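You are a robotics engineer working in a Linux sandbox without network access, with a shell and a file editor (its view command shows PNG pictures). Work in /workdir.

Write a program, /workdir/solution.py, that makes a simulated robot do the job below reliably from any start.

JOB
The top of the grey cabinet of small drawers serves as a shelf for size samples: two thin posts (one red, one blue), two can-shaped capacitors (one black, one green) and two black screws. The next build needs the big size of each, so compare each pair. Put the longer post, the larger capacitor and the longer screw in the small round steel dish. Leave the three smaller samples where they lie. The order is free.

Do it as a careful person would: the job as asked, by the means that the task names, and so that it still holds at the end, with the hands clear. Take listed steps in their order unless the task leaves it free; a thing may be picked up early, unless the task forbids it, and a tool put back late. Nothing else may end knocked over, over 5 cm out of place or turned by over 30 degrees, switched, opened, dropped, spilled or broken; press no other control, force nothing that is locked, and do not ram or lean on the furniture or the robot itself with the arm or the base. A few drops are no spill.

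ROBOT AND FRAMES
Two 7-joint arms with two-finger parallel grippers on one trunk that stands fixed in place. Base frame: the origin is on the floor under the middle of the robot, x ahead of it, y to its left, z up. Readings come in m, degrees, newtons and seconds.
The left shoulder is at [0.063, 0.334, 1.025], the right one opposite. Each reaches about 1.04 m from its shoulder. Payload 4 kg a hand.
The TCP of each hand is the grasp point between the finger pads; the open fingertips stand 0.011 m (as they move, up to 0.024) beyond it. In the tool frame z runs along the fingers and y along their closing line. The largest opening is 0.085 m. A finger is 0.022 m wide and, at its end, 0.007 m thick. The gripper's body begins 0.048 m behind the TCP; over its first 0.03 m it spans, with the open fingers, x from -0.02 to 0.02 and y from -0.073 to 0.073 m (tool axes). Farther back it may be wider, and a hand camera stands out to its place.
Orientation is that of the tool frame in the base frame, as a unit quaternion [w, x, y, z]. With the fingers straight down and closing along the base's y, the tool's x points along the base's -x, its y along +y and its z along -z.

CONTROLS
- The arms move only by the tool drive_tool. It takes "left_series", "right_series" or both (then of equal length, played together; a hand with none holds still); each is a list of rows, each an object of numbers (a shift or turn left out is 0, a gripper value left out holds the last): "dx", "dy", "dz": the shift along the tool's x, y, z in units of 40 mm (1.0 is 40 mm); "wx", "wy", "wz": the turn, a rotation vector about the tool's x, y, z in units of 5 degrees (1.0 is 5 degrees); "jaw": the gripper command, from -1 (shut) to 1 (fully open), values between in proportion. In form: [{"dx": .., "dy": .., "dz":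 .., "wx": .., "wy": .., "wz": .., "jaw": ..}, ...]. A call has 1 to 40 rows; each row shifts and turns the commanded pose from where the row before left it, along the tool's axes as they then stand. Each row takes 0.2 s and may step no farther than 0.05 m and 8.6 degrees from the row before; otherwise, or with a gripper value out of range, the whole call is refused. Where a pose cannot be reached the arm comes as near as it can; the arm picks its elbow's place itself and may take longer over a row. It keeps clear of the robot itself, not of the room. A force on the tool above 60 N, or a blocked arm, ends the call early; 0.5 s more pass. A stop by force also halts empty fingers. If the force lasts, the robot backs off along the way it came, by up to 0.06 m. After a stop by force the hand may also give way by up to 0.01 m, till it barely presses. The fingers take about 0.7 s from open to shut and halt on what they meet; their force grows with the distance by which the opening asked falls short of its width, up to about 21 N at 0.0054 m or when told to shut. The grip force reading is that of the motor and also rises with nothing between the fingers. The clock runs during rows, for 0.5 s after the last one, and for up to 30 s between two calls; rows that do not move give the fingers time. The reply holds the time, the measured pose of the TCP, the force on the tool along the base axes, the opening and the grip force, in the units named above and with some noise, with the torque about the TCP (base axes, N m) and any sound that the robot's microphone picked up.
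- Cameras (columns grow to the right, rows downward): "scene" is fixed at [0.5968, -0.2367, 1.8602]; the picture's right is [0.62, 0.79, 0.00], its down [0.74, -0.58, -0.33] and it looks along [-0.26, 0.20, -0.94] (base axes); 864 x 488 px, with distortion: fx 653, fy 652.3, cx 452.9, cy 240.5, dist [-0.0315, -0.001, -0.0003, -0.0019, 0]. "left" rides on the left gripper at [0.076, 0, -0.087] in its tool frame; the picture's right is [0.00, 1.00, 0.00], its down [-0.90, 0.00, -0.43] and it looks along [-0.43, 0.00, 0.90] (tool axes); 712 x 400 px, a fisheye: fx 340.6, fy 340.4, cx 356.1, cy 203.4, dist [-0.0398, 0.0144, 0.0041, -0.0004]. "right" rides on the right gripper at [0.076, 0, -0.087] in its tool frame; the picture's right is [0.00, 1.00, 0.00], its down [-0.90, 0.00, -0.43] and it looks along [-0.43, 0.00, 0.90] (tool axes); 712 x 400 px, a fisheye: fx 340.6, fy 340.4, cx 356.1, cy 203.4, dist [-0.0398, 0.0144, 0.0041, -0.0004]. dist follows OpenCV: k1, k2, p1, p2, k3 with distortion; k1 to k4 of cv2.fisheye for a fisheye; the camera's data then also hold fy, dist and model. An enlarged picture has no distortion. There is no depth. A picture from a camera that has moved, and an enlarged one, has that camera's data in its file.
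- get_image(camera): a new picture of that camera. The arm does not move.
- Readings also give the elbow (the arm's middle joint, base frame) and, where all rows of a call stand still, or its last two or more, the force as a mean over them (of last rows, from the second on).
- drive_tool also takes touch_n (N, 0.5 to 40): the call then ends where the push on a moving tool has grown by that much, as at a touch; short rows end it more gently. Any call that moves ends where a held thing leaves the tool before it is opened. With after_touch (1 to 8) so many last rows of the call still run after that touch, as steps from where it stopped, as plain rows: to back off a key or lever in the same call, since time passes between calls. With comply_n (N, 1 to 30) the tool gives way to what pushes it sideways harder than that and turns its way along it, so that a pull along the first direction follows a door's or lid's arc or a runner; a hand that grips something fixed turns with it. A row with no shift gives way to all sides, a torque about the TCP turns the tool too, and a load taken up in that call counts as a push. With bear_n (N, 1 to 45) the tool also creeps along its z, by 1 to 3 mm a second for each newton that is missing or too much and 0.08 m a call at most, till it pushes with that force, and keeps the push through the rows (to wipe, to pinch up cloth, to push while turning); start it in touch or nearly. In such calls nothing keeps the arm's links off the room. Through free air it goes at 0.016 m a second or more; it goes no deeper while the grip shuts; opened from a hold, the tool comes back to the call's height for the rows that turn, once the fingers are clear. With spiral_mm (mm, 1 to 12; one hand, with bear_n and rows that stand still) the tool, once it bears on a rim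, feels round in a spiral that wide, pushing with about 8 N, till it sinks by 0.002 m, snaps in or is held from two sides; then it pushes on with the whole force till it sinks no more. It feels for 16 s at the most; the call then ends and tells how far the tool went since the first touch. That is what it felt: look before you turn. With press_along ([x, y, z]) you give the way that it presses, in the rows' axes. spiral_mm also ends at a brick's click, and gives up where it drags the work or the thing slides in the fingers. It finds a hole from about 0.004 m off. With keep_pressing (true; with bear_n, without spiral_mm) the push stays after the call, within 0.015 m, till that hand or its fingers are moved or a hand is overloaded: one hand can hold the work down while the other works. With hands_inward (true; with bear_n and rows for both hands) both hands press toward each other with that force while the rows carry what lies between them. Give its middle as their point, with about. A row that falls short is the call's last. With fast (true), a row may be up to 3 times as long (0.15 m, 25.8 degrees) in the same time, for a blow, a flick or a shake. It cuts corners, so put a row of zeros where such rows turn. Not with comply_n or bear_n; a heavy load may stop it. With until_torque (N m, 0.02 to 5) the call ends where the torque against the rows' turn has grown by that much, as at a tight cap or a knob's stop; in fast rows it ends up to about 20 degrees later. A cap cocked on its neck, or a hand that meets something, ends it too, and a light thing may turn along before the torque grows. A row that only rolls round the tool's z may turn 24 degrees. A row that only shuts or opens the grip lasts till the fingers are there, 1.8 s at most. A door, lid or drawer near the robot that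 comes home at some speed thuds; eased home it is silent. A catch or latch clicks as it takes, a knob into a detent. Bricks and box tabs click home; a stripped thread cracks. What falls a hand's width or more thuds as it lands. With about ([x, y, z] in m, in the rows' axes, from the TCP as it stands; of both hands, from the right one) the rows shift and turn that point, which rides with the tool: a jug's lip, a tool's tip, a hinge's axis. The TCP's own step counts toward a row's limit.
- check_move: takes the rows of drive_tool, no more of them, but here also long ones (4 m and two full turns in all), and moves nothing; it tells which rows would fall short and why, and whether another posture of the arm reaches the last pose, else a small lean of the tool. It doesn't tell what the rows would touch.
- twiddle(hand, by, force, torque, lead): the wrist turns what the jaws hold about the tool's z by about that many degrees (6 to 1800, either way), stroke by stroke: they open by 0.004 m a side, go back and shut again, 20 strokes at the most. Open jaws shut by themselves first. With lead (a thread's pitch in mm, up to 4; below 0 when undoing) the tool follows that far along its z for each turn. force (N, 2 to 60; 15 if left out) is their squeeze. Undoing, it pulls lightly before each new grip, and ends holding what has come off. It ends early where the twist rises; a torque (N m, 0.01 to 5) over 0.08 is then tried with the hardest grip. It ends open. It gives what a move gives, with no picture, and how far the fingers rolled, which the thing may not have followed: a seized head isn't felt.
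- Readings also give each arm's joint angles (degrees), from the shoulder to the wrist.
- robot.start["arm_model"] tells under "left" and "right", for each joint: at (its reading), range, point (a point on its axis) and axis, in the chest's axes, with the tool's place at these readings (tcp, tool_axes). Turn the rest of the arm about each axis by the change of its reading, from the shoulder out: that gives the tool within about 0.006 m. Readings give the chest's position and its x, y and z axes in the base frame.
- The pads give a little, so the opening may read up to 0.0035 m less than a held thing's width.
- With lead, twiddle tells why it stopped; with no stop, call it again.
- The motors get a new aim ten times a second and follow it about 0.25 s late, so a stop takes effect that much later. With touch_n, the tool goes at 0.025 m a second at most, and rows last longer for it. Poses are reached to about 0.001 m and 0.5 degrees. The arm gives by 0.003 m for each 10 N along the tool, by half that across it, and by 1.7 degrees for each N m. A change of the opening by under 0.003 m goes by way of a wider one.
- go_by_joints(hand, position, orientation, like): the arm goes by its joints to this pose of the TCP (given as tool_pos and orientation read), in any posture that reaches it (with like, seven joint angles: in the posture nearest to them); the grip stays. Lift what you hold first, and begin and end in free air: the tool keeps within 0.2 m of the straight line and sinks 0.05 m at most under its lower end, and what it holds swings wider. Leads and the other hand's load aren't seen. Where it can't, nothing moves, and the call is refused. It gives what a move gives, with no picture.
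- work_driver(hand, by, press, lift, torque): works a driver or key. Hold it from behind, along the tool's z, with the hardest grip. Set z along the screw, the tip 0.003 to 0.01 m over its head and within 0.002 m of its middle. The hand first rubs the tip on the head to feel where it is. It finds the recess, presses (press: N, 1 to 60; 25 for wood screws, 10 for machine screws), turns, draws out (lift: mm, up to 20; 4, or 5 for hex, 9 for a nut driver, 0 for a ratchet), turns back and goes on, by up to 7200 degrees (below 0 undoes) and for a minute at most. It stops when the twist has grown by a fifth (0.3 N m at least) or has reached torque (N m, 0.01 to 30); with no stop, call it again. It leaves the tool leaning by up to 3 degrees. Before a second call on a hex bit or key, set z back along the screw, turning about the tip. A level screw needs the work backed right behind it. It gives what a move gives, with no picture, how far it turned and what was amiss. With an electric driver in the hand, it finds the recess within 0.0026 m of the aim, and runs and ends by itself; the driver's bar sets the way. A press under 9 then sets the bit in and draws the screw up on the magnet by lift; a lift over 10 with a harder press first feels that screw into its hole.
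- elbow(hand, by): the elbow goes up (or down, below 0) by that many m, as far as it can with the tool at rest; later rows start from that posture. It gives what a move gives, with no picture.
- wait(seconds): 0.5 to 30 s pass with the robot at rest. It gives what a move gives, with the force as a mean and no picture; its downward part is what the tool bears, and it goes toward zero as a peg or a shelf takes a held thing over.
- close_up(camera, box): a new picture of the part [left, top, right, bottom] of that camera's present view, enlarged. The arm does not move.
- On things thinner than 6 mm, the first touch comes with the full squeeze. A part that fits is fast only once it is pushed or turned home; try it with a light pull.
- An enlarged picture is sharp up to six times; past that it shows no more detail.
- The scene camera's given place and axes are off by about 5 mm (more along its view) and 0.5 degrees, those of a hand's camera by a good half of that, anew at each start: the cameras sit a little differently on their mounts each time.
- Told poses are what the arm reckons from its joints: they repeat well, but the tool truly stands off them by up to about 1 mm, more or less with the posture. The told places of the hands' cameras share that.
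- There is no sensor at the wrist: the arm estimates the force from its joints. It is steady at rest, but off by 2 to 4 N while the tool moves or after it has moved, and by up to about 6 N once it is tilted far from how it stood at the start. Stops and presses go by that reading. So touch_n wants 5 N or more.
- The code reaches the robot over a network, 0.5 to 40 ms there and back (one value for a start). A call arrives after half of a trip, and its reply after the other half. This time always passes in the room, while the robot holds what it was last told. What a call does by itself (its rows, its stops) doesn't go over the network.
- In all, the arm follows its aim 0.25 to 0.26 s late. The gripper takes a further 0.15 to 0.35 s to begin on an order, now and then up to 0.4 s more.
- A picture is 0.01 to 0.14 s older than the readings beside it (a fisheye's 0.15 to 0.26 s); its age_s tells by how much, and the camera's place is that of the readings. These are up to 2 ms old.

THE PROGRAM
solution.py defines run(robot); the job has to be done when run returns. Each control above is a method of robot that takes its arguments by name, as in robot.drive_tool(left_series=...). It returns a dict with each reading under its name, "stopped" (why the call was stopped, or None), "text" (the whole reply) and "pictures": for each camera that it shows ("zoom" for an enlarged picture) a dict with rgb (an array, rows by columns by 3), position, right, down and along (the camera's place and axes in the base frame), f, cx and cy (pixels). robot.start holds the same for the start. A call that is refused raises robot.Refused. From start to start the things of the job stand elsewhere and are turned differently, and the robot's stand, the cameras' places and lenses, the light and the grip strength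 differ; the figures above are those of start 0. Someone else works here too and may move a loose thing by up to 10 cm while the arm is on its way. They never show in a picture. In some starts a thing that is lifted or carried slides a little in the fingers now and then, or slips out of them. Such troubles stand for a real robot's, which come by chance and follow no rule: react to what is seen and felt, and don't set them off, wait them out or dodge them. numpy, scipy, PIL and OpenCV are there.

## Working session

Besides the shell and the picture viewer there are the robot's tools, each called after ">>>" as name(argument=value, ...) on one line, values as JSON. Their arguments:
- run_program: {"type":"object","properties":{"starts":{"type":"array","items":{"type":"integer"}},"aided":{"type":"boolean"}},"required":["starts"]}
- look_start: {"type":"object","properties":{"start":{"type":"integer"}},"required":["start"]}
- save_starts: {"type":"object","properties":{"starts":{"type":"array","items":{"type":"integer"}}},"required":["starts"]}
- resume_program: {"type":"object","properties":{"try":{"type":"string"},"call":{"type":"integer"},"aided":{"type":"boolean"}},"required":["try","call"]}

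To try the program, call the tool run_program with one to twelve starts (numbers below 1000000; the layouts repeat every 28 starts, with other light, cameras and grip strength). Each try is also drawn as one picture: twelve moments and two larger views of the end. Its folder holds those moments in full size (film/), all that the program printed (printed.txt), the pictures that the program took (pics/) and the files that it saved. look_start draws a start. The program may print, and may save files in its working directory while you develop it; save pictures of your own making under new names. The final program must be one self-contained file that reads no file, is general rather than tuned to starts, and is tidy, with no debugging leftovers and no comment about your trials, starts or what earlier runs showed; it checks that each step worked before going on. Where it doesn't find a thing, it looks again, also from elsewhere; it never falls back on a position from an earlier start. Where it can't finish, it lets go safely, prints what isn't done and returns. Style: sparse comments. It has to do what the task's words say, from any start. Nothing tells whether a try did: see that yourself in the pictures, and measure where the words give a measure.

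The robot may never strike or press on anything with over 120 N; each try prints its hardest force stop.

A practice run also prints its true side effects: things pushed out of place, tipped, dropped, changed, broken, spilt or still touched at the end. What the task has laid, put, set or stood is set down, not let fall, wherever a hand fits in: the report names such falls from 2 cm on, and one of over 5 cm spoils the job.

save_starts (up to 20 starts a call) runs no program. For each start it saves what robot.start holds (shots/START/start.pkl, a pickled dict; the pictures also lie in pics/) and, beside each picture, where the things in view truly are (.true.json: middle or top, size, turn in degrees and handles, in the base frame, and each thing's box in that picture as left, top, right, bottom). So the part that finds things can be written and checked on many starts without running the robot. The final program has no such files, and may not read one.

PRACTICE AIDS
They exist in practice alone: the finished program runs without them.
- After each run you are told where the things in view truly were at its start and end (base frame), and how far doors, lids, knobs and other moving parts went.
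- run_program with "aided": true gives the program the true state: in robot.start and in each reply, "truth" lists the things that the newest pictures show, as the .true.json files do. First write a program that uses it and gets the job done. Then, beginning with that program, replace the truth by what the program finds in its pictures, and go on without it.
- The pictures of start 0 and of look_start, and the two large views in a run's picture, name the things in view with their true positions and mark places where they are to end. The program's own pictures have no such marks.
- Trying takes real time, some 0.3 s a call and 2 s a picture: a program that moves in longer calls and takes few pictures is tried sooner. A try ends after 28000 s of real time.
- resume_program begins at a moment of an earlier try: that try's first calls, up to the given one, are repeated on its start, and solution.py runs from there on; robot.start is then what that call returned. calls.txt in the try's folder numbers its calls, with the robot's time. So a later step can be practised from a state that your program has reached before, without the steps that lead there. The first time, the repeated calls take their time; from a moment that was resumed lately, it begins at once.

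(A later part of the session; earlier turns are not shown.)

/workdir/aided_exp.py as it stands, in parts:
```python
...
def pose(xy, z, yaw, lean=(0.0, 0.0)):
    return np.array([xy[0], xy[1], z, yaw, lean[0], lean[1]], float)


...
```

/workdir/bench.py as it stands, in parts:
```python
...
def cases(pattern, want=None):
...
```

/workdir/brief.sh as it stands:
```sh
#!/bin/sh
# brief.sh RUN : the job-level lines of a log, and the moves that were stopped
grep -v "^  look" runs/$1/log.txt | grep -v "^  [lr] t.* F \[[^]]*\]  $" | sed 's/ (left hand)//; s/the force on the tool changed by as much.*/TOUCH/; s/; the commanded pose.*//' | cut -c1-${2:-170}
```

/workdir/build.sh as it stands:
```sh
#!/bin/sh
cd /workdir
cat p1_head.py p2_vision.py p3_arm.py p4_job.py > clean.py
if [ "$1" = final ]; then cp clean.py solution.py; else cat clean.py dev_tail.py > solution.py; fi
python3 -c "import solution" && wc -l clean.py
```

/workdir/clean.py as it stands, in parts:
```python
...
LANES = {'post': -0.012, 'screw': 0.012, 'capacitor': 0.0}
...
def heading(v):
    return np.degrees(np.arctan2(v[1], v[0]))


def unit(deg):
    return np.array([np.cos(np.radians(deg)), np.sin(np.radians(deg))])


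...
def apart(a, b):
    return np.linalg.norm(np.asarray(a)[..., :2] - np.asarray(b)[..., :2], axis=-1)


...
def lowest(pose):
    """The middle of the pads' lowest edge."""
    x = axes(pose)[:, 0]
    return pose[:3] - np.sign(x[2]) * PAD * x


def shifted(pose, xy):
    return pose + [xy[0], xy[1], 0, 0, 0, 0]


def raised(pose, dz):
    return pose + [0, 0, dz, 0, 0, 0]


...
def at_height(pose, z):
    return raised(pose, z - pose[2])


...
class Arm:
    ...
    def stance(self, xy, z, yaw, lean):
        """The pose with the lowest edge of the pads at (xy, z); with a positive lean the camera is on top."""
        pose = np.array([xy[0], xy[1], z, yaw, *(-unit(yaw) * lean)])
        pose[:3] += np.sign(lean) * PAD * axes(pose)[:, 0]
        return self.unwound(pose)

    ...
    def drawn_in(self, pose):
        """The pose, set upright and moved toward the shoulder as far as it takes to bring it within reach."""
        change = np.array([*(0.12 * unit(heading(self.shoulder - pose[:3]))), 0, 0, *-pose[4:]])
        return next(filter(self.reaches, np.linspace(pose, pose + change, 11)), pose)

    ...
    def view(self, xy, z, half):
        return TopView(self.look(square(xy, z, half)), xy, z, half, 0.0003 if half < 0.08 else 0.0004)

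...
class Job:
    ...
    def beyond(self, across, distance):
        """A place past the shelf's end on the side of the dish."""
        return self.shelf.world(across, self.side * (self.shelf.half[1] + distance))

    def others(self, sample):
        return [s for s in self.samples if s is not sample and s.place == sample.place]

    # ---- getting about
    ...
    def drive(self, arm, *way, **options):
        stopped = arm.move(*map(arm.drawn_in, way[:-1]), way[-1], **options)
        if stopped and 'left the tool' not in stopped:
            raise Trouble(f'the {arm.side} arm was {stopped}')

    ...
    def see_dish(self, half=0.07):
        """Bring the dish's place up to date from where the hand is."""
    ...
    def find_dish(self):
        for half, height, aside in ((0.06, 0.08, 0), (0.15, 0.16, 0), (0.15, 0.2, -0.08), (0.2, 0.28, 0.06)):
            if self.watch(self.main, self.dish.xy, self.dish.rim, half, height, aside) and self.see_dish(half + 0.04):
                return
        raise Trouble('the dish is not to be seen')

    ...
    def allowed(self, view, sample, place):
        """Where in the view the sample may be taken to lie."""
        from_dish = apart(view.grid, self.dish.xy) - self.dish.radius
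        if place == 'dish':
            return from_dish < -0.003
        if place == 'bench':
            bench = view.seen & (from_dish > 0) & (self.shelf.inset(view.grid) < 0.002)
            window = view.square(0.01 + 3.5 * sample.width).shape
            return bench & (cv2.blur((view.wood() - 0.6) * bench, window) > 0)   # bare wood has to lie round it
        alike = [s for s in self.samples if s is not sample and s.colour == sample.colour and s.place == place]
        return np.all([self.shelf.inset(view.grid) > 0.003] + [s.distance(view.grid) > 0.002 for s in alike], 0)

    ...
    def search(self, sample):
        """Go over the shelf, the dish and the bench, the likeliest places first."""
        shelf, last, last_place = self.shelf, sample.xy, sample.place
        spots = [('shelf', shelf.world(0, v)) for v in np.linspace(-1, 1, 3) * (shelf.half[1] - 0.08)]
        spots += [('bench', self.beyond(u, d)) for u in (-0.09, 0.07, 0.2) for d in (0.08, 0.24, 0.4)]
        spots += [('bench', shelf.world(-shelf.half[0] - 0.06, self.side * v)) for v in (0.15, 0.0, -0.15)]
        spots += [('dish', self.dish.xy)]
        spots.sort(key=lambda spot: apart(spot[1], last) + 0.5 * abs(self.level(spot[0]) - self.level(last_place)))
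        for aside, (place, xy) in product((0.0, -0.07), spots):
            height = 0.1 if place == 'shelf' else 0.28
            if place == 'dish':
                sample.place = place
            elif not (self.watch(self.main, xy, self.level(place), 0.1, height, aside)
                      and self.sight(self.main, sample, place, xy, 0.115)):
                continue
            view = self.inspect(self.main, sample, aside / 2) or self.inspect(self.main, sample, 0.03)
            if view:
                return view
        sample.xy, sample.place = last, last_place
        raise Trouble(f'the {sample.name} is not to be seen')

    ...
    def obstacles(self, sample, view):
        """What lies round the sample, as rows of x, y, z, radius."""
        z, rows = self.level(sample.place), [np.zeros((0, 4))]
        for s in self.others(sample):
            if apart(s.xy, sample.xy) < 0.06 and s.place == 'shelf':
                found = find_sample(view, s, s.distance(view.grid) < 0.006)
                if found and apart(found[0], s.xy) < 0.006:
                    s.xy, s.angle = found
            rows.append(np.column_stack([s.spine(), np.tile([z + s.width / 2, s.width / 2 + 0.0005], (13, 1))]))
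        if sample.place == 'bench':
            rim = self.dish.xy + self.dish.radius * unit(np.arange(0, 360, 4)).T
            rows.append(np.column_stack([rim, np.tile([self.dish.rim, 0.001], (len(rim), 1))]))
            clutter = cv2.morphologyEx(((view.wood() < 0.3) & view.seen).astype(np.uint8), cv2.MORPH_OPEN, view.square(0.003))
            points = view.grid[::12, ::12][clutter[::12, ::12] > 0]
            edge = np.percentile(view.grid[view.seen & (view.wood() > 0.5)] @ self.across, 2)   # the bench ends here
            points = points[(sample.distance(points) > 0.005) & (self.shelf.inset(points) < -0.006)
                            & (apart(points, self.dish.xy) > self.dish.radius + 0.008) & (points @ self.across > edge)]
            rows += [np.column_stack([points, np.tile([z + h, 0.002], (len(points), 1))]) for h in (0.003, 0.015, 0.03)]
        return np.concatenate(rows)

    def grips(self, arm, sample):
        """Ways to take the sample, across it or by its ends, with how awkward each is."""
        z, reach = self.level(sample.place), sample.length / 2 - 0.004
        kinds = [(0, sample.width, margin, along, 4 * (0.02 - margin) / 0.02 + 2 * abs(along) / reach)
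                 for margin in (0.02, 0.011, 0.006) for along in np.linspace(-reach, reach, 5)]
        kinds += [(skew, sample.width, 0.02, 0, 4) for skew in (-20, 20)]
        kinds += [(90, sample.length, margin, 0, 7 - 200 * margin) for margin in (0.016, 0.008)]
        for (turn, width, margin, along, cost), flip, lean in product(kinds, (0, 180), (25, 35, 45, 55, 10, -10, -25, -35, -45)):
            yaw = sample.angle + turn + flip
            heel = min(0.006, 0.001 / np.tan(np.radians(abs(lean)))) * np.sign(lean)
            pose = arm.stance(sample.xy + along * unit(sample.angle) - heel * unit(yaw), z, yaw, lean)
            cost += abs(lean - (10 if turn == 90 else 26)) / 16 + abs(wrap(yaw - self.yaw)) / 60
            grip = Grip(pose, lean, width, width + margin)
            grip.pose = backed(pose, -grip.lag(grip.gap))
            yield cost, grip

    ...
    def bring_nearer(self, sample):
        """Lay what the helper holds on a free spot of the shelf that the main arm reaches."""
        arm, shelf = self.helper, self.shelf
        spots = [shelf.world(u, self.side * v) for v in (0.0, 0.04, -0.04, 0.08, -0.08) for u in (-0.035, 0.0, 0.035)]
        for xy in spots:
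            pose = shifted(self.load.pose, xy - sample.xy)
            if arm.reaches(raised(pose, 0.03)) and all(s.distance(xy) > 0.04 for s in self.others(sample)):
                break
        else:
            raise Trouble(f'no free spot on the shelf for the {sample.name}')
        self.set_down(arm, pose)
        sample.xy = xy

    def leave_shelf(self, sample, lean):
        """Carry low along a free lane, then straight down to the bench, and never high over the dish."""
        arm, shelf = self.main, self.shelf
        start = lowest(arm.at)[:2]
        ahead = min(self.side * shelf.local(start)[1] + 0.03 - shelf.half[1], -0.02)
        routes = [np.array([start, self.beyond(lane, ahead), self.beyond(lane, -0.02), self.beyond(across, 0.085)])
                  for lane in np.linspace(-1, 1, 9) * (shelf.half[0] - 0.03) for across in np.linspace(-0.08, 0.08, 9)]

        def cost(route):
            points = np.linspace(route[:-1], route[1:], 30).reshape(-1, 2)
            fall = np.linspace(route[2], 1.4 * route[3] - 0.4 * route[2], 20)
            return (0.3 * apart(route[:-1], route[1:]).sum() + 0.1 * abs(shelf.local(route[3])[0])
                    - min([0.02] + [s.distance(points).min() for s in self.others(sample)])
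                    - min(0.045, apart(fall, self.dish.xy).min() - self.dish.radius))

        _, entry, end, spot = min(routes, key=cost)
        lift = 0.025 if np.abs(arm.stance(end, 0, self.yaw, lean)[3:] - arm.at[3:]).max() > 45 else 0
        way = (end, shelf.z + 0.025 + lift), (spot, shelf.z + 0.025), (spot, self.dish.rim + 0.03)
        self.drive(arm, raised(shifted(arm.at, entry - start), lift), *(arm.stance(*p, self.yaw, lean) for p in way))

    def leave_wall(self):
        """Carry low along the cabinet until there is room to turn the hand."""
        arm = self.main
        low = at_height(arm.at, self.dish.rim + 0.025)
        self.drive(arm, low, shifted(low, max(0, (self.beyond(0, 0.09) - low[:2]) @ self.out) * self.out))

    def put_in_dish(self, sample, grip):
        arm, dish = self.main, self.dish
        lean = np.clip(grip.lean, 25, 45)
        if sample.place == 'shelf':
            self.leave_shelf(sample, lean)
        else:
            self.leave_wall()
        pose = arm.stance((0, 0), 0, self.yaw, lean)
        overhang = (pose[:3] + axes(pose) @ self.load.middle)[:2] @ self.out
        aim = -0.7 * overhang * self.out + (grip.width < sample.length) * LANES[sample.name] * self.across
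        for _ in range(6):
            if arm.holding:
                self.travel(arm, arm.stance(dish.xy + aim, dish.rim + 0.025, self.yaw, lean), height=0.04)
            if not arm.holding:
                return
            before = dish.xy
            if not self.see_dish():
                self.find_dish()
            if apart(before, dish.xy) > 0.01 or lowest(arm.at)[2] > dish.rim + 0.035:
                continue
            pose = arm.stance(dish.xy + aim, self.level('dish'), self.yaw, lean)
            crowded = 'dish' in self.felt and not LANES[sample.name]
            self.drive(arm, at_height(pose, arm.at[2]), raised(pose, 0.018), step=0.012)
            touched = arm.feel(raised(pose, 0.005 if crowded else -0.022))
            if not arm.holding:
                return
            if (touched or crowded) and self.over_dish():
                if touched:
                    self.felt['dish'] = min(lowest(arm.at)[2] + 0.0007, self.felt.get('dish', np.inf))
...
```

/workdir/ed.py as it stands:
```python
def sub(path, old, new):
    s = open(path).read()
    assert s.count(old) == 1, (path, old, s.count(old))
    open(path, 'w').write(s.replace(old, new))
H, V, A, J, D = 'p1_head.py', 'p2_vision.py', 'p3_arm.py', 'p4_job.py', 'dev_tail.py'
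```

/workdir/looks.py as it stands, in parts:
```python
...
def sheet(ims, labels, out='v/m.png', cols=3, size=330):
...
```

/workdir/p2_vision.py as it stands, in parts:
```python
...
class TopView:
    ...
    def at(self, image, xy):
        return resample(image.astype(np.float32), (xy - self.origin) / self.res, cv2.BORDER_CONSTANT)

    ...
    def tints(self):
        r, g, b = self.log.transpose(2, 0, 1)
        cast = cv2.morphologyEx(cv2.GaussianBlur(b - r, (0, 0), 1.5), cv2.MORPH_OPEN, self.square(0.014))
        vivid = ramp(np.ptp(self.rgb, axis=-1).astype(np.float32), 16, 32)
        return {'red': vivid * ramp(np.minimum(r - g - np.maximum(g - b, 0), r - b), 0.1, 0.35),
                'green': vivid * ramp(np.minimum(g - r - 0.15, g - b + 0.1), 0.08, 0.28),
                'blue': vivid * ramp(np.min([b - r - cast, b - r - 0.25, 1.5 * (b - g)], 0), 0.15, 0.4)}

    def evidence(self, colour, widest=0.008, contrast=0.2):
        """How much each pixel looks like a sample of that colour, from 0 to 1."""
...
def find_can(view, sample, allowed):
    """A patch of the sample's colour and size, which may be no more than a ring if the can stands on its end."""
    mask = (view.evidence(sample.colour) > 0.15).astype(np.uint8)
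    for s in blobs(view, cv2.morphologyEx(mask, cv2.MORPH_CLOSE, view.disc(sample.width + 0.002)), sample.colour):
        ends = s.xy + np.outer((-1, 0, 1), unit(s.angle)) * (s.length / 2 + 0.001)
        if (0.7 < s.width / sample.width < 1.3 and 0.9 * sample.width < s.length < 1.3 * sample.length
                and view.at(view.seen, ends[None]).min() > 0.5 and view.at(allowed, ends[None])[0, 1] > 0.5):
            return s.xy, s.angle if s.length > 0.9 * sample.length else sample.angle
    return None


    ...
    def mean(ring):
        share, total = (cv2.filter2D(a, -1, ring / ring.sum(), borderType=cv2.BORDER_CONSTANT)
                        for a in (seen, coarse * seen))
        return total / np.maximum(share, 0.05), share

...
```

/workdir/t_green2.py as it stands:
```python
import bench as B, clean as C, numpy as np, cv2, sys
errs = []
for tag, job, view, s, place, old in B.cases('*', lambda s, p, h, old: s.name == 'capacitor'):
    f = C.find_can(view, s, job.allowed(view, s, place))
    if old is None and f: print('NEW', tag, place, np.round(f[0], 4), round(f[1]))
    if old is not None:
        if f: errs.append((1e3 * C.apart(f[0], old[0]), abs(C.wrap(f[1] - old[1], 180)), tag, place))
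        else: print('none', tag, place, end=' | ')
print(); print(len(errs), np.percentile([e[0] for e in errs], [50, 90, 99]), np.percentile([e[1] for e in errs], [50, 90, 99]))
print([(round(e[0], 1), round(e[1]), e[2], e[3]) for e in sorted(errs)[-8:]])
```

View /workdir/v/m.png

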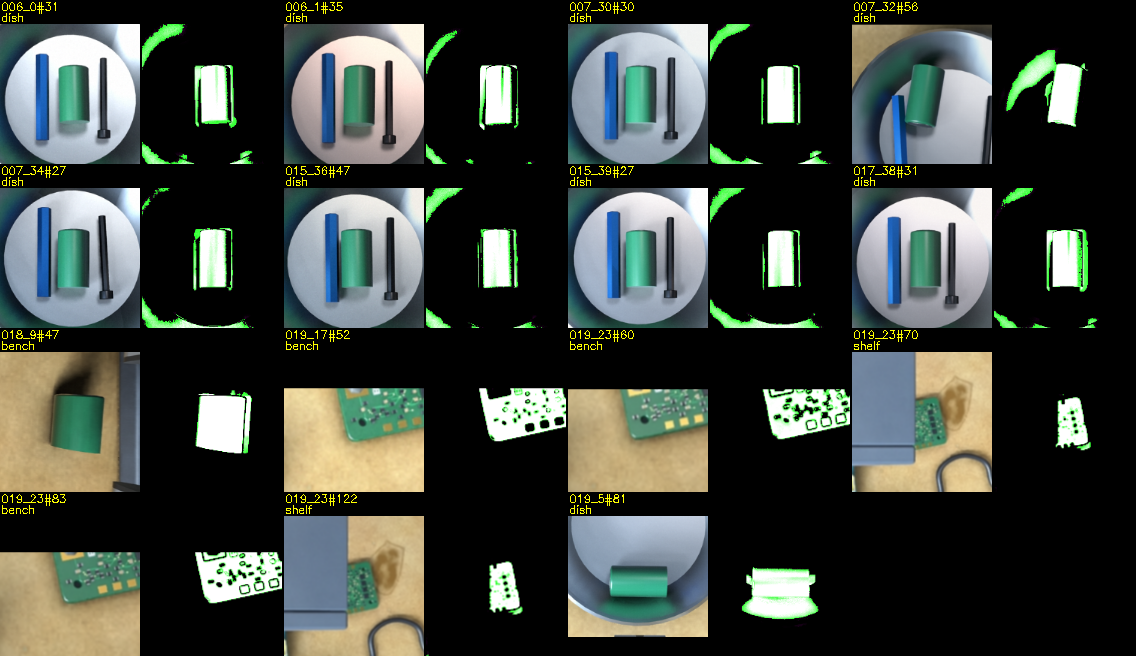

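```bash
cd /workdir; cat > e21.py <<'EOF'
from ed import *
sub(V, "mask = (view.evidence(sample.colour) > 0.15).astype(np.uint8)", "mask = (view.tints[sample.colour] * view.seen > 0.15).astype(np.uint8)")
# search spots, reach
sub(J, "for u in (-0.09, 0.07, 0.2) for d", "for u in (-0.09, 0.07) for d")
sub(A, "0.12 * unit(heading(self.shoulder - pose[:3]))), 0, 0, *-pose[4:]])\n        return next(filter(self.reaches, np.linspace(pose, pose + change, 11)), pose)",
       "0.2 * unit(heading(self.shoulder - pose[:3]))), 0, 0, *-pose[4:]])\n        return next(filter(self.reaches, np.linspace(pose, pose + change, 15)), pose)")
# skew grips
sub(J, "        kinds += [(skew, sample.width, 0.02, 0, 4) for skew in (-20, 20)]\n",
       "        kinds += [(skew, sample.width, 0.02, 0, 4) for skew in (-20, 20)]\n"
       "        if sample.place == 'bench':\n"
       "            kinds += [(skew, sample.width, 0.028, along, abs(skew) / 3) for skew in (-55, -35, 35, 55) for along in (-reach, reach)]\n")
# ways to the dish
sub(J, '''    def others(self, sample):
        return [s for s in self.samples if s is not sample and s.place == sample.place]
''', '''    def others(self, sample, place):
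        return [s for s in self.samples if s is not sample and s.place == place]
''')
sub(J, "alike = [s for s in self.samples if s is not sample and s.colour == sample.colour and s.place == place]", "alike = [s for s in self.others(sample, place) if s.colour == sample.colour]")
sub(J, "        for s in self.others(sample):\n", "        for s in self.others(sample, sample.place):\n")
sub(J, "> 0.04 for s in self.others(sample)):", "> 0.04 for s in self.others(sample, 'shelf')):")
sub(J, "for s in self.others(sample)])", "for s in self.others(sample, 'shelf')])")
sub(J, '''        self.drive(arm, raised(shifted(arm.at, entry - start), lift), *(arm.stance(*p, self.yaw, lean) for p in way))

    def leave_wall(self):
        """Carry low along the cabinet until there is room to turn the hand."""
        arm = self.main
        low = at_height(arm.at, self.dish.rim + 0.025)
        self.drive(arm, low, shifted(low, max(0, (self.beyond(0, 0.09) - low[:2]) @ self.out) * self.out))
''', '''        above = at_height(arm.at, max(arm.at[2], shelf.z + 0.025) + lift)
        self.drive(arm, above, shifted(above, entry - start), *(arm.stance(*p, self.yaw, lean) for p in way))

    def leave_bench(self, lean):
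        """Carry low, away from the cabinet, until there is room to turn the hand."""
        arm = self.main
        low = at_height(arm.at, self.dish.rim + 0.025)
        xy = low[:2] + max(0, (self.beyond(0, 0.1) - low[:2]) @ self.out) * self.out
        self.drive(arm, low, shifted(low, (xy - low[:2]) / 2), arm.stance(xy, low[2], self.yaw, lean))
''')
sub(J, '''        lean = np.clip(grip.lean, 25, 45)
        if sample.place == 'shelf':
            self.leave_shelf(sample, lean)
        else:
            self.leave_wall()
''', '''        crosswise = grip.width < sample.length
        lean = np.clip(grip.lean, 25, 45) if crosswise else 25
        if sample.place == 'shelf' or (sample.xy - self.beyond(0, 0)) @ self.out < 0:
            self.leave_shelf(sample, lean)
        else:
            self.leave_bench(lean)
''')
sub(J, "(grip.width < sample.length) * LANES[sample.name] * self.across\n        for _ in range(6):", "crosswise * LANES[sample.name] * self.across\n        just_found = False\n        for _ in range(6):")
sub(J, '''            if not self.see_dish():
                self.find_dish()
            if apart(before, dish.xy) > 0.01 or lowest(arm.at)[2] > dish.rim + 0.035:
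                continue
''', '''            just_found = not (self.see_dish() or just_found)
            if just_found:
                self.find_dish()
            if just_found or apart(before, dish.xy) > 0.01:
                continue
''')
EOF
python3 e21.py; ./build.sh; python3 t_green2.py | tail -12; grep -n "survey_shelf" runs/019_start23/log.txt | cut -c1-260
```

```text
1174 clean.py
none 007_32#56 dish | none 007_32#60 dish | none 018_9#47 bench | none 018_9#48 bench | NEW 019_17#41 shelf [ 0.5233 -0.022 ] -90
NEW 019_17#42 shelf [ 0.521  -0.0222] -90
NEW 019_17#44 shelf [ 0.5237 -0.0235] -90
NEW 019_17#45 shelf [ 0.5217 -0.0233] -90
none 019_17#52 bench | none 019_17#53 bench | none 019_23#60 bench | none 019_23#83 bench | none 019_23#112 bench | none 019_23#135 bench | none 019_23#161 bench | none 019_23#171 shelf | none 019_23#184 bench | NEW 019_5#71 bench [0.4171 0.3044] -140
NEW 019_5#75 bench [0.4172 0.3042] -140
none 019_5#81 dish | none 019_5#85 dish | none 019_5#104 dish | none 019_5#123 dish | 
145 [0.23464853 0.92119533 2.75473212] [0.80708724 3.52602304 6.04344619]
[(np.float64(1.2), 3, '015_36#119', 'dish'), (np.float64(1.2), 3, '015_36#63', 'dish'), (np.float64(1.3), 1, '017_36#35', 'dish'), (np.float64(1.6), 7, '018_9#15', 'shelf'), (np.float64(1.6), 1, '017_38#35', 'dish'), (np.float64(2.7), 1, '019_23#122', 'shelf'), (np.float64(2.8), 1, '019_23#70', 'shelf'), (np.float64(3.2), 1, '019_17#43', 'shelf')]
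10:survey_shelf [[0.4903, -0.1154, 1.0564]] True Shelf(xy=array([ 0.52132323, -0.14941378]), half=array([0.0825, 0.1995]), angle=np.float64(0.0), z=np.float64(1.0526962123356265)) red[0.5533, -0.0792]0.0207x0.0047 blue[0.4936, -0.0272]0.0377x0.0061 black[0.553
```

```bash
cd /workdir; cat clean.py dev_tail.py drop_tail.py > solution.py; echo "ZONES = ['front','dish','wall']" >> solution.py; python3 -c "import solution"
```

```text
(no output)
```

>>> run_program(starts=[5,10,17,23], aided=true)

```text
start 5: the program ran to its end; ended at 310 s after 191 calls; force stops 0; side effects: long standoff was dropped, not set down; large capacitor was dropped, not set down; long screw was dropped, not set down; picture: runs/020_start5/film.png
truly, at the start (base frame, m): long standoff middle [0.491, -0.028, 1.053], turned -90.0 degrees; steel parts dish middle [0.453, 0.249, 0.759], turned 174.0 degrees; large capacitor middle [0.492, -0.121, 1.056], turned -90.0 degrees; long screw middle [0.491, -0.224, 1.053], turned -90.0 degrees; small capacitor middle [0.551, -0.177, 1.054], turned -90.0 degrees; ferrite ring middle [0.46, -0.184, 0.983], turned -84.0 degrees; short standoff middle [0.551, -0.08, 1.053], turned -90.0 degrees; SPACERS drawer middle [0.514, -0.102, 0.999], slid to 0.0 (shut 0.0, open 0.125); FERRITES drawer middle [0.514, -0.199, 0.999], slid to 0.0 (shut 0.0, open 0.125); SKIDS drawer middle [0.514, -0.005, 0.999], slid to 0.0 (shut 0.0, open 0.125); short screw middle [0.551, -0.273, 1.053], turned -90.0 degrees; plug cover middle [0.46, -0.29, 0.985], turned -100.0 degrees; PLUG CAPS drawer middle [0.514, -0.296, 0.999], slid to 0.0 (shut 0.0, open 0.125); CAPS 1000 drawer middle [0.514, -0.102, 0.926], slid to 0.0 (shut 0.0,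 open 0.125); WASHERS drawer middle [0.514, -0.199, 0.926], slid to 0.0 (shut 0.0, open 0.125); CAPS 470 drawer middle [0.514, -0.005, 0.926], slid to 0.0 (shut 0.0, open 0.125)
truly, at the end (base frame, m): long standoff middle [0.437, 0.243, 0.757], turned -87.0 degrees; steel parts dish middle [0.453, 0.249, 0.759], turned 175.0 degrees; large capacitor middle [0.456, 0.255, 0.763], turned 87.0 degrees; long screw middle [0.451, 0.244, 0.759], turned 179.0 degrees; plug cover middle [0.46, -0.29, 0.985], turned -100.0 degrees; PLUG CAPS drawer middle [0.514, -0.296, 0.999], slid to 0.0 (shut 0.0, open 0.125); short screw middle [0.551, -0.273, 1.053], turned -90.0 degrees; GROMMETS drawer middle [0.514, -0.296, 0.926], slid to 0.0 (shut 0.0, open 0.125); ferrite ring middle [0.46, -0.184, 0.983], turned -84.0 degrees; FERRITES drawer middle [0.514, -0.199, 0.999], slid to 0.0 (shut 0.0, open 0.125); small capacitor middle [0.551, -0.177, 1.054], turned -90.0 degrees; POSTS 35 drawer middle [0.514, -0.296, 0.853], slid to 0.0 (shut 0.0, open 0.125); WASHERS drawer middle [0.514, -0.199, 0.926], slid to 0.0 (shut 0.0, open 0.125)
truly, parts that move: SPACERS drawer slides from 0 (shut) to 125 (open) mm: 0 at the start, 0 to 0 on the way, 0 at the end; FERRITES drawer slides from 0 (shut) to 125 (open) mm: 0 at the start, 0 to 0 on the way, 0 at the end; SKIDS drawer slides from 0 (shut) to 125 (open) mm: 0 at the start, 0 to 0 on the way, 0 at the end; PLUG CAPS drawer slides from 0 (shut) to 125 (open) mm: 0 at the start, 0 to 0 on the way, 0 at the end; CAPS 1000 drawer slides from 0 (shut) to 125 (open) mm: 0 at the start, 0 to 0 on the way, 0 at the end; WASHERS drawer slides from 0 (shut) to 125 (open) mm: 0 at the start, 0 to 0 on the way, 0 at the end; CAPS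 470 drawer slides from 0 (shut) to 125 (open) mm: 0 at the start, 0 to 0 on the way, 0 at the end; GROMMETS drawer slides from 0 (shut) to 125 (open) mm: 0 at the start, 0 to 0 on the way, 0 at the end
post: blue 37 mm against red 21 mm
screw: black 33 mm against black 11 mm
capacitor: green 22 mm against black 14 mm
DROP post wall [0.5435, 0.0987] -111
DROP screw front [0.3941, -0.1645] -90
DROP capacitor dish [0.3988, 0.2794] -86
all three are in the dish

start 10: the program ran to its end; ended at 264 s after 160 calls; force stops 0; side effects: long standoff was dropped, not set down; large capacitor was dropped, not set down; picture: runs/020_start10/film.png
truly, at the start (base frame, m): long standoff middle [0.441, -0.028, 1.053], turned -90.0 degrees; steel parts dish middle [0.489, 0.226, 0.759], turned 164.0 degrees; large capacitor middle [0.442, -0.121, 1.056], turned -90.0 degrees; long screw middle [0.441, -0.224, 1.053], turned -90.0 degrees; small capacitor middle [0.501, -0.177, 1.054], turned -90.0 degrees; short standoff middle [0.501, -0.08, 1.053], turned -90.0 degrees; FERRITES drawer middle [0.464, -0.199, 0.999], slid to 0.0 (shut 0.0, open 0.125); SPACERS drawer middle [0.464, -0.102, 0.999], slid to 0.0 (shut 0.0, open 0.125); landing skid middle [0.41, 0.004, 0.984], turned -91.0 degrees; short screw middle [0.501, -0.273, 1.053], turned -90.0 degrees; SKIDS drawer middle [0.464, -0.005, 0.999], slid to 0.0 (shut 0.0, open 0.125); plug cover middle [0.41, -0.29, 0.985], turned -100.0 degrees; PLUG CAPS drawer middle [0.464, -0.296, 0.999], slid to 0.0 (shut 0.0, open 0.125); WASHERS drawer middle [0.464, -0.199, 0.926], slid to 0.0 (shut 0.0, open 0.125); CAPS 1000 drawer middle [0.464, -0.102, 0.926], slid to 0.0 (shut 0.0, open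 0.125); CAPS 470 drawer middle [0.464, -0.005, 0.926], slid to 0.0 (shut 0.0, open 0.125)
truly, at the end (base frame, m): long standoff middle [0.478, 0.228, 0.757], turned -90.0 degrees; steel parts dish middle [0.489, 0.226, 0.759], turned 164.0 degrees; large capacitor middle [0.489, 0.223, 0.763], turned 179.0 degrees; long screw middle [0.501, 0.225, 0.757], turned -86.0 degrees; PLUG CAPS drawer middle [0.464, -0.296, 0.999], slid to 0.0 (shut 0.0, open 0.125); short screw middle [0.501, -0.273, 1.053], turned -90.0 degrees; GROMMETS drawer middle [0.464, -0.296, 0.926], slid to 0.0 (shut 0.0, open 0.125); FERRITES drawer middle [0.464, -0.199, 0.999], slid to 0.0 (shut 0.0, open 0.125); small capacitor middle [0.501, -0.177, 1.054], turned -90.0 degrees; POSTS 35 drawer middle [0.464, -0.296, 0.853], slid to 0.0 (shut 0.0, open 0.125); WASHERS drawer middle [0.464, -0.199, 0.926], slid to 0.0 (shut 0.0, open 0.125); SPACERS drawer middle [0.464, -0.102, 0.999], slid to 0.0 (shut 0.0, open 0.125); POSTS 20 drawer middle [0.464, -0.199, 0.853], slid to 0.0 (shut 0.0, open 0.125)
truly, parts that move: FERRITES drawer slides from 0 (shut) to 125 (open) mm: 0 at the start, 0 to 0 on the way, 0 at the end; SPACERS drawer slides from 0 (shut) to 125 (open) mm: 0 at the start, 0 to 0 on the way, 0 at the end; SKIDS drawer slides from 0 (shut) to 125 (open) mm: 0 at the start, 0 to 0 on the way, 0 at the end; PLUG CAPS drawer slides from 0 (shut) to 125 (open) mm: 0 at the start, 0 to 0 on the way, 0 at the end; WASHERS drawer slides from 0 (shut) to 125 (open) mm: 0 at the start, 0 to 0 on the way, 0 at the end; CAPS 1000 drawer slides from 0 (shut) to 125 (open) mm: 0 at the start, 0 to 0 on the way, 0 at the end; CAPS 470 drawer slides from 0 (shut) to 125 (open)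 mm: 0 at the start, 0 to 0 on the way, 0 at the end; GROMMETS drawer slides from 0 (shut) to 125 (open) mm: 0 at the start, 0 to 0 on the way, 0 at the end
post: blue 37 mm against red 21 mm
screw: black 33 mm against black 11 mm
capacitor: green 22 mm against black 14 mm
DROP post wall [0.4745, 0.0842] -50
DROP screw dish [0.4715, 0.1555] -62
DROP capacitor front [0.3584, -0.0809] -90
all three are in the dish

start 17: the program ran to its end; ended at 593 s after 369 calls; force stops 0; side effects: long screw on the floor; long standoff was dropped, not set down; long screw was dropped, not set down; large capacitor was dropped, not set down; picture: runs/020_start17/film.png
truly, at the start (base frame, m): long standoff middle [0.541, 0.022, 1.053], turned -90.0 degrees; steel parts dish middle [0.461, 0.371, 0.759], turned 72.0 degrees; large capacitor middle [0.542, -0.071, 1.056], turned -90.0 degrees; long screw middle [0.541, -0.174, 1.053], turned -90.0 degrees; ferrite ring middle [0.51, -0.134, 0.983], turned -84.0 degrees; small capacitor middle [0.601, -0.127, 1.054], turned -90.0 degrees; plug cover middle [0.51, -0.24, 0.985], turned -100.0 degrees; FERRITES drawer middle [0.564, -0.149, 0.999], slid to 0.0 (shut 0.0, open 0.125); short screw middle [0.601, -0.223, 1.053], turned -90.0 degrees; short standoff middle [0.601, -0.03, 1.053], turned -90.0 degrees; SPACERS drawer middle [0.564, -0.052, 0.999], slid to 0.0 (shut 0.0, open 0.125); landing skid middle [0.536, 0.063, 0.984], turned -86.0 degrees; plug cover middle [0.536, -0.238, 0.985], turned -80.0 degrees; PLUG CAPS drawer middle [0.564, -0.246, 0.999], slid to 0.0 (shut 0.0, open 0.125); SKIDS drawer middle [0.564, 0.045, 0.999], slid to 0.0 (shut 0.0, open 0.125); WASHERS drawer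 middle [0.564, -0.149, 0.926], slid to 0.0 (shut 0.0, open 0.125)
truly, at the end (base frame, m): long standoff middle [0.494, 0.333, 0.753], turned 158.0 degrees; steel parts dish middle [0.461, 0.372, 0.759], turned 72.0 degrees; large capacitor middle [0.462, 0.371, 0.76], turned 90.0 degrees; long screw middle [0.425, -0.035, 0.002], turned -40.0 degrees; plug cover middle [0.51, -0.24, 0.985], turned -100.0 degrees; PLUG CAPS drawer middle [0.564, -0.246, 0.999], slid to 0.0 (shut 0.0, open 0.125); short screw middle [0.601, -0.223, 1.053], turned -90.0 degrees; GROMMETS drawer middle [0.564, -0.246, 0.926], slid to 0.0 (shut 0.0, open 0.125); ferrite ring middle [0.51, -0.134, 0.983], turned -84.0 degrees; FERRITES drawer middle [0.564, -0.149, 0.999], slid to 0.0 (shut 0.0, open 0.125)
truly, parts that move: FERRITES drawer slides from 0 (shut) to 125 (open) mm: 0 at the start, 0 to 0 on the way, 0 at the end; SPACERS drawer slides from 0 (shut) to 125 (open) mm: 0 at the start, 0 to 0 on the way, 0 at the end; PLUG CAPS drawer slides from 0 (shut) to 125 (open) mm: 0 at the start, 0 to 0 on the way, 0 at the end; SKIDS drawer slides from 0 (shut) to 125 (open) mm: 0 at the start, 0 to 0 on the way, 0 at the end; WASHERS drawer slides from 0 (shut) to 125 (open) mm: 0 at the start, 0 to 0 on the way, 0 at the end; CAPS 1000 drawer slides from 0 (shut) to 125 (open) mm: 0 at the start, 0 to 0 on the way, 0 at the end; GROMMETS drawer slides from 0 (shut) to 125 (open) mm: 0 at the start, 0 to 0 on the way, 0 at the end; throttle stick turns from -25 (shut) to 25 (open) degrees: -25 at the start, -25 to -25 on the way, -25 at the end
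post: blue 38 mm against red 21 mm
screw: black 28 mm against black 12 mm
capacitor: green 23 mm against black 14 mm
DROP post dish [0.446, 0.3165] -113
DROP screw front [0.4542, -0.1256] -90
DROP capacitor wall [0.58, 0.1245] -61
the post is not to be seen
the post is not to be seen
the post is not to be seen
not done: no bigger post seen in the dish

start 23: the program ran to its end; ended at 860 s after 493 calls; force stops 0; side effects: long standoff on the floor; large capacitor on the floor; long standoff was dropped, not set down; large capacitor was dropped, not set down; long screw was dropped, not set down; picture: runs/020_start23/film.png
truly, at the start (base frame, m): long standoff middle [0.491, -0.028, 1.053], turned -90.0 degrees; steel parts dish middle [0.549, 0.12, 0.759], turned -105.0 degrees; large capacitor middle [0.492, -0.121, 1.056], turned -90.0 degrees; long screw middle [0.491, -0.224, 1.053], turned -90.0 degrees; ferrite ring middle [0.46, -0.184, 0.983], turned -84.0 degrees; landing skid middle [0.486, 0.013, 0.984], turned -86.0 degrees; small capacitor middle [0.551, -0.177, 1.054], turned -90.0 degrees; SKIDS drawer middle [0.514, -0.005, 0.999], slid to 0.0 (shut 0.0, open 0.125); plug cover middle [0.46, -0.29, 0.985], turned -100.0 degrees; FERRITES drawer middle [0.514, -0.199, 0.999], slid to 0.0 (shut 0.0, open 0.125); short standoff middle [0.551, -0.08, 1.053], turned -90.0 degrees; SPACERS drawer middle [0.514, -0.102, 0.999], slid to 0.0 (shut 0.0, open 0.125); PLUG CAPS drawer middle [0.514, -0.296, 0.999], slid to 0.0 (shut 0.0, open 0.125); CAPS 470 drawer middle [0.514, -0.005, 0.926], slid to 0.0 (shut 0.0, open 0.125); WASHERS drawer middle [0.514, -0.199, 0.926], slid to 0.0 (shut 0.0, open 0.125); CAPS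 1000 drawer middle [0.514, -0.102, 0.926], slid to 0.0 (shut 0.0, open 0.125)
truly, at the end (base frame, m): steel parts dish middle [0.549, 0.12, 0.759], turned -105.0 degrees; large capacitor middle [0.082, 0.322, 0.006], turned -104.0 degrees; long screw middle [0.565, 0.123, 0.757], turned 89.0 degrees; plug cover middle [0.46, -0.29, 0.985], turned -100.0 degrees; PLUG CAPS drawer middle [0.514, -0.296, 0.999], slid to 0.0 (shut 0.0, open 0.125); short screw middle [0.551, -0.273, 1.053], turned -90.0 degrees; GROMMETS drawer middle [0.514, -0.296, 0.926], slid to 0.0 (shut 0.0, open 0.125); ferrite ring middle [0.46, -0.184, 0.983], turned -84.0 degrees; FERRITES drawer middle [0.514, -0.199, 0.999], slid to 0.0 (shut 0.0, open 0.125); small capacitor middle [0.551, -0.177, 1.054], turned -90.0 degrees; POSTS 35 drawer middle [0.514, -0.296, 0.853], slid to 0.0 (shut 0.0, open 0.125); WASHERS drawer middle [0.514, -0.199, 0.926], slid to 0.0 (shut 0.0, open 0.125)
truly, parts that move: SKIDS drawer slides from 0 (shut) to 125 (open) mm: 0 at the start, 0 to 0 on the way, 0 at the end; FERRITES drawer slides from 0 (shut) to 125 (open) mm: 0 at the start, 0 to 0 on the way, 0 at the end; SPACERS drawer slides from 0 (shut) to 125 (open) mm: 0 at the start, 0 to 0 on the way, 0 at the end; PLUG CAPS drawer slides from 0 (shut) to 125 (open) mm: 0 at the start, 0 to 0 on the way, 0 at the end; CAPS 470 drawer slides from 0 (shut) to 125 (open) mm: 0 at the start, 0 to 0 on the way, 0 at the end; WASHERS drawer slides from 0 (shut) to 125 (open) mm: 0 at the start, 0 to 0 on the way, 0 at the end; CAPS 1000 drawer slides from 0 (shut) to 125 (open) mm: 0 at the start, 0 to 0 on the way, 0 at the end; GROMMETS drawer slides from 0 (shut) to 125 (open) mm: 0 at the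 start, 0 to 0 on the way, 0 at the end
post: blue 37 mm against red 21 mm
screw: black 33 mm against black 12 mm
capacitor: green 22 mm against black 14 mm
DROP post dish [0.4914, 0.1017] -120
DROP screw front [0.4078, -0.1671] -90
DROP capacitor wall [0.4847, 0.0836] -13
the post is not to be seen
the capacitor is not to be seen
the post is not to be seen
the capacitor is not to be seen
the post is not to be seen
the capacitor is not to be seen
not done: no bigger post, capacitor seen in the dish
```

```bash
cd /workdir; python3 stats.py 020; ./brief.sh 020_start17 150 | head -90
```

```text
020_start5 l:pos@s l:scr@s l:cap@s search l:pos@b[yaw-110 w6 room4.0] | search l:scr@b[yaw-1 w33 room4.0] | search l:cap@b[yaw-51 w10 room4.0] | all three are in the dish
020_start10 l:pos@s l:scr@s LOST(0.46 -0.03 1.08) l:cap@s search l:pos@b[yaw-71 w6 room4.0] | search l:scr@s | search l:cap@b[yaw13 w22 room4.0] | all three are in the dish
020_start17 l:pos@s l:scr@s l:cap@s nodish search! FAIL | nodish nodish search | search l:cap@b[yaw-73 w11 room4.0] nodish | nodish search! FAIL | nodish nodish nodish nodish search | nodish search! FAIL | nodish nodish nodish | nodish nodish not done: no bigger post seen in the dis
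020_start23 l:pos@s l:scr@s l:cap@s search! FAIL | search l:scr@b[yaw1 w3 room4.0] | search! FAIL | search! FAIL | search! FAIL | search! FAIL | SHORT search! FAIL | not done: no bigger post, capacitor seen
survey_shelf [[0.5749, -0.0527, 1.0491]] True Shelf(xy=array([ 0.57140229, -0.09867116]), half=array([0.079 , 0.1975]), angle=np.float64(0.0), z=np.fl
survey_dish True Dish(xy=array([0.46140029, 0.36961054]), radius=np.float64(0.04004718146624943), rim=np.float64(0.7652632155212158)) offsets [-0.0019
sight [left <post shelf [0.5409, 0.0204] 90> shelf [0.5423, 0.0232] 0.0700] -> view
plan [left <post shelf [0.5409, 0.0204] 90> arr] -> <grip [0.5409, 0.0123, 1.0536, -90.1996, 0.0871, 24.9998] w0.0055 gap0.0255 room0.0040>
sight [left <post shelf [0.5409, 0.0204] 90> shelf [0.5409, 0.0204] 0.0400] -> view
  l t43.9 at [0.541, 0.013, 1.054, -90.415, 0.172, 24.908] err [0.5, 0.2, 22.4, -0.2, 0.1, -0.1] gap 0.0259 F [1.3, -1.5, 1.3] stopped in row 11: TOUC
sight [left <post shelf [0.541, 0.0207] 90> shelf [0.5409, 0.0204] 0.0400] -> view
pick <post shelf [0.541, 0.0207] 90> -> True felt {'shelf': 1.0506}
  l t52.6 at [0.441, 0.307, 1.084, -112.718, 9.598, 22.896] err  gap 0.0301 F [-0.4, -1.4, -3.2]  ['heard: thud']
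DROP post dish [0.446, 0.3165] -113
sight [left <screw shelf [0.5407, -0.1755] 89> shelf [0.5422, -0.1753] 0.0700] -> view
plan [left <screw shelf [0.5407, -0.1755] 89> arr] -> <grip [0.5406, -0.1835, 1.0549, -90.6169, 0.2692, 24.9986] w0.0027 gap0.0227 room0.0040>
sight [left <screw shelf [0.541, -0.1753] 88> shelf [0.5407, -0.1755] 0.0400] -> view
  l t63.5 at [0.541, -0.184, 1.054, -90.664, 0.228, 25.241] err [-0.3, -0.2, 21.5, -0.0, -0.0, 0.2] gap 0.0229 F [-0.1, -0.6, 0.0] stopped in row 9: T
sight [left <screw shelf [0.5411, -0.1751] 88> shelf [0.541, -0.1753] 0.0400] -> view
pick <screw shelf [0.5411, -0.1751] 88> -> True felt {'shelf': 1.0506}
  l t69.6 at [0.454, -0.136, 1.084, -89.917, 0.064, 24.908] err [-0.2, -0.1, 0.2, 0.1, 0.1, -0.1] gap 0.0 F [-0.1, -0.3, -2.9]  ['heard: thud, thud, t
DROP screw front [0.4542, -0.1256] -90
sight [left <capacitor shelf [0.5413, -0.0736] -90> shelf [0.5424, -0.069] 0.0700] -> view
plan [left <capacitor shelf [0.5413, -0.0736] -90> arr] -> <grip [0.5414, -0.0818, 1.0544, -89.6609, -0.1479, 24.9996] w0.0111 gap0.0311 room0.0040>
sight [left <capacitor shelf [0.5413, -0.072] 90> shelf [0.5413, -0.0736] 0.0400] -> view
  l t80.0 at [0.542, -0.08, 1.054, -89.502, -0.272, 25.004] err [0.2, -0.0, 21.6, 0.2, -0.1, 0.0] gap 0.0311 F [-0.2, -1.1, 0.1] stopped in row 9: TOU
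sight [left <capacitor shelf [0.5411, -0.0719] 89> shelf [0.5413, -0.072] 0.0400] -> view
pick <capacitor shelf [0.5411, -0.0719] 89> -> True felt {'shelf': 1.0506}
  l t88.0 at [0.584, 0.116, 1.083, -60.538, -12.311, 21.766] err  gap 0.0301 F [-2.0, -1.3, -2.3]  ['heard: thud']
DROP capacitor wall [0.58, 0.1245] -61
sight [left <post shelf [0.541, 0.0207] 90> shelf [0.541, 0.0207] 0.0700] -> None
sight [left <post shelf [0.541, 0.0207] 90> shelf [0.5714, 0.0188] 0.1150] -> None
sight [left <post shelf [0.541, 0.0207] 90> shelf [0.5714, -0.0987] 0.1150] -> None
sight [left <post shelf [0.541, 0.0207] 90> shelf [0.5714, -0.2162] 0.1150] -> None
sight [left <post shelf [0.541, 0.0207] 90> bench [0.4324, 0.0513] 0.1150] -> None
sight [left <post shelf [0.541, 0.0207] 90> bench [0.4324, -0.0987] 0.1150] -> None
sight [left <post shelf [0.541, 0.0207] 90> bench [0.4814, 0.1788] 0.1150] -> None
sight [left <post shelf [0.541, 0.0207] 90> bench [0.6414, 0.1788] 0.1150] -> None
sight [left <post shelf [0.541, 0.0207] 90> bench [0.4324, -0.2487] 0.1150] -> None
sight [left <post shelf [0.541, 0.0207] 90> bench [0.4814, 0.3388] 0.1150] -> None
sight [left <post shelf [0.541, 0.0207] 90> bench [0.6414, 0.3388] 0.1150] -> None
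see_dish False [0.4614, 0.3696]
see_dish True [0.4615, 0.3698]
find_dish [] -> None
sight [left <post dish [0.5411, 0.0208] 90> dish [0.4615, 0.3698] 0.0450] -> None
see_dish True [0.4617, 0.3699]
sight [left <post dish [0.5413, 0.021] 90> dish [0.4617, 0.3699] 0.0450] -> None
sight [left <post dish [0.5413, 0.021] 90> bench [0.4814, 0.4988] 0.1150] -> None
sight [left <post dish [0.5413, 0.021] 90> bench [0.6414, 0.4988] 0.1150] -> None
sight [left <post dish [0.5413, 0.021] 90> shelf [0.5714, 0.0188] 0.1150] -> None
sight [left <post dish [0.5413, 0.021] 90> shelf [0.5714, -0.0987] 0.1150] -> None
sight [left <post dish [0.5413, 0.021] 90> shelf [0.5714, -0.2162] 0.1150] -> None
sight [left <post dish [0.5413, 0.021] 90> bench [0.4324, 0.0513] 0.1150] -> None
sight [left <post dish [0.5413, 0.021] 90> bench [0.4324, -0.0987] 0.1150] -> None
sight [left <post dish [0.5413, 0.021] 90> bench [0.4814, 0.1788] 0.1150] -> None
sight [left <post dish [0.5413, 0.021] 90> bench [0.6414, 0.1788] 0.1150] -> None
sight [left <post dish [0.5413, 0.021] 90> bench [0.4324, -0.2487] 0.1150] -> None
sight [left <post dish [0.5413, 0.021] 90> bench [0.4814, 0.3388] 0.1150] -> None
sight [left <post dish [0.5413, 0.021] 90> bench [0.6414, 0.3388] 0.1150] -> None
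see_dish True [0.4617, 0.3698]
sight [left <post dish [0.5413, 0.0209] 90> dish [0.4617, 0.3698] 0.0450] -> None
see_dish True [0.4615, 0.3701]
sight [left <post dish [0.5411, 0.0212] 90> dish [0.4615, 0.3701] 0.0450] -> None
sight [left <post dish [0.5411, 0.0212] 90> bench [0.4814, 0.4988] 0.1150] -> None
sight [left <post dish [0.5411, 0.0212] 90> bench [0.6414, 0.4988] 0.1150] -> None
search [<post shelf [0.541, 0.0207] 90>] RAISED Trouble('the post is not to be seen')
fetch [<post shelf [0.541, 0.0207] 90>] RAISED Trouble('the post is not to be seen')
withdraw [] -> None
sight [left <screw shelf [0.5411, -0.1751] 88> shelf [0.5411, -0.1751] 0.0700] -> None
sight [left <screw shelf [0.5411, -0.1751] 88> shelf [0.5714, -0.2162] 0.1150] -> None
sight [left <screw shelf [0.5411, -0.1751] 88> shelf [0.5714, -0.0987] 0.1150] -> None
sight [left <screw shelf [0.5411, -0.1751] 88> shelf [0.5714, 0.0188] 0.1150] -> None
sight [left <screw shelf [0.5411, -0.1751] 88> bench [0.4324, -0.2487] 0.1150] -> None
sight [left <screw shelf [0.5411, -0.1751] 88> bench [0.4324, -0.0987] 0.1150] -> None
sight [left <screw shelf [0.5411, -0.1751] 88> bench [0.4324, 0.0513] 0.1150] -> None
sight [left <screw shelf [0.5411, -0.1751] 88> bench [0.4814, 0.1788] 0.1150] -> None
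sight [left <screw shelf [0.5411, -0.1751] 88> bench [0.6414, 0.1788] 0.1150] -> None
sight [left <screw shelf [0.5411, -0.1751] 88> bench [0.4814, 0.3388] 0.1150] -> None
sight [left <screw shelf [0.5411, -0.1751] 88> bench [0.6414, 0.3388] 0.1150] -> None
see_dish False [0.4615, 0.3701]
see_dish False [0.4615, 0.3701]
see_dish True [0.4616, 0.3703]
find_dish [] -> None
sight [left <screw dish [0.4516, 0.3973] 23> dish [0.4616, 0.3703] 0.0450] -> view
search [<screw dish [0.4516, 0.3973] 23>] -> view
fetch [<screw dish [0.4516, 0.3973] 23>] -> None
sight [left <capacitor shelf [0.5411, -0.0719] 89> shelf [0.5411, -0.0719] 0.0700] -> None
sight [left <capacitor shelf [0.5411, -0.0719] 89> shelf [0.5714, -0.0987] 0.1150] -> None
sight [left <capacitor shelf [0.5411, -0.0719] 89> shelf [0.5714, 0.0188] 0.1150] -> None
sight [left <capacitor shelf [0.5411, -0.0719] 89> shelf [0.5714, -0.2162] 0.1150] -> None
sight [left <capacitor shelf [0.5411, -0.0719] 89> bench [0.4324, -0.0987] 0.1150] -> None
sight [left <capacitor shelf [0.5411, -0.0719] 89> bench [0.4324, 0.0513] 0.1150] -> None
sight [left <capacitor shelf [0.5411, -0.0719] 89> bench [0.4324, -0.2487] 0.1150] -> None
sight [left <capacitor bench [0.5705, 0.1625] -74> bench [0.4814, 0.1788] 0.1150] -> view
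```

```bash
cd /workdir; grep -n -B1 "sight.*post.*bench \[0.4814, 0.3388\]\|see_dish\|sight.*screw dish" runs/020_start17/log.txt | grep -o "look #[0-9]*\|see_dish.*\|sight.*" | head -32 | cut -c1-110 | paste - -; cat > t_a.py <<'EOF'
import bench as B, clean as C, numpy as np, cv2, looks as Lk
ims, labels = [], []
n = 0
for tag, job, view, s, place, old in B.cases('020_start17', lambda s, p, h, old: (s.name == 'post' and p == 'bench') or (s.name == 'screw' and old is not None and p == 'dish')):
    if s.name == 'post' and C.apart(view.grid.mean((0, 1)), [0.4814, 0.3388]) > 0.01: continue
    al = job.allowed(view, s, place)
    ev = view.evidence(s.colour, s.width + 0.006, 0.6)
    ims += [view.rgb, np.dstack([ev * 255, ev * al * 255, al * 100]).astype(np.uint8)]; labels += [tag, '']
    n += 1
    if n == 3: break
Lk.sheet(ims, labels, cols=2, size=400)
EOF
python3 t_a.py
```

```text
look #25	sight [left <post shelf [0.541, 0.0207] 90> bench [0.4814, 0.3388] 0.1150] -> None
look #27	see_dish False [0.4614, 0.3696]
look #28	see_dish True [0.4615, 0.3698]
look #30	see_dish True [0.4617, 0.3699]
look #42	sight [left <post dish [0.5413, 0.021] 90> bench [0.4814, 0.3388] 0.1150] -> None
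look #44	see_dish True [0.4617, 0.3698]
look #46	see_dish True [0.4615, 0.3701]
look #61	see_dish False [0.4615, 0.3701]
look #62	see_dish False [0.4615, 0.3701]
look #63	see_dish True [0.4616, 0.3703]
look #64	sight [left <screw dish [0.4516, 0.3973] 23> dish [0.4616, 0.3703] 0.0450] -> view
look #77	see_dish True [0.4624, 0.3701]
look #79	see_dish False [0.4624, 0.3701]
look #80	see_dish True [0.4614, 0.37]
look #82	see_dish True [0.4617, 0.3698]
look #84	sight [left <screw dish [0.4517, 0.3969] 23> dish [0.4617, 0.3698] 0.0450] -> None
```

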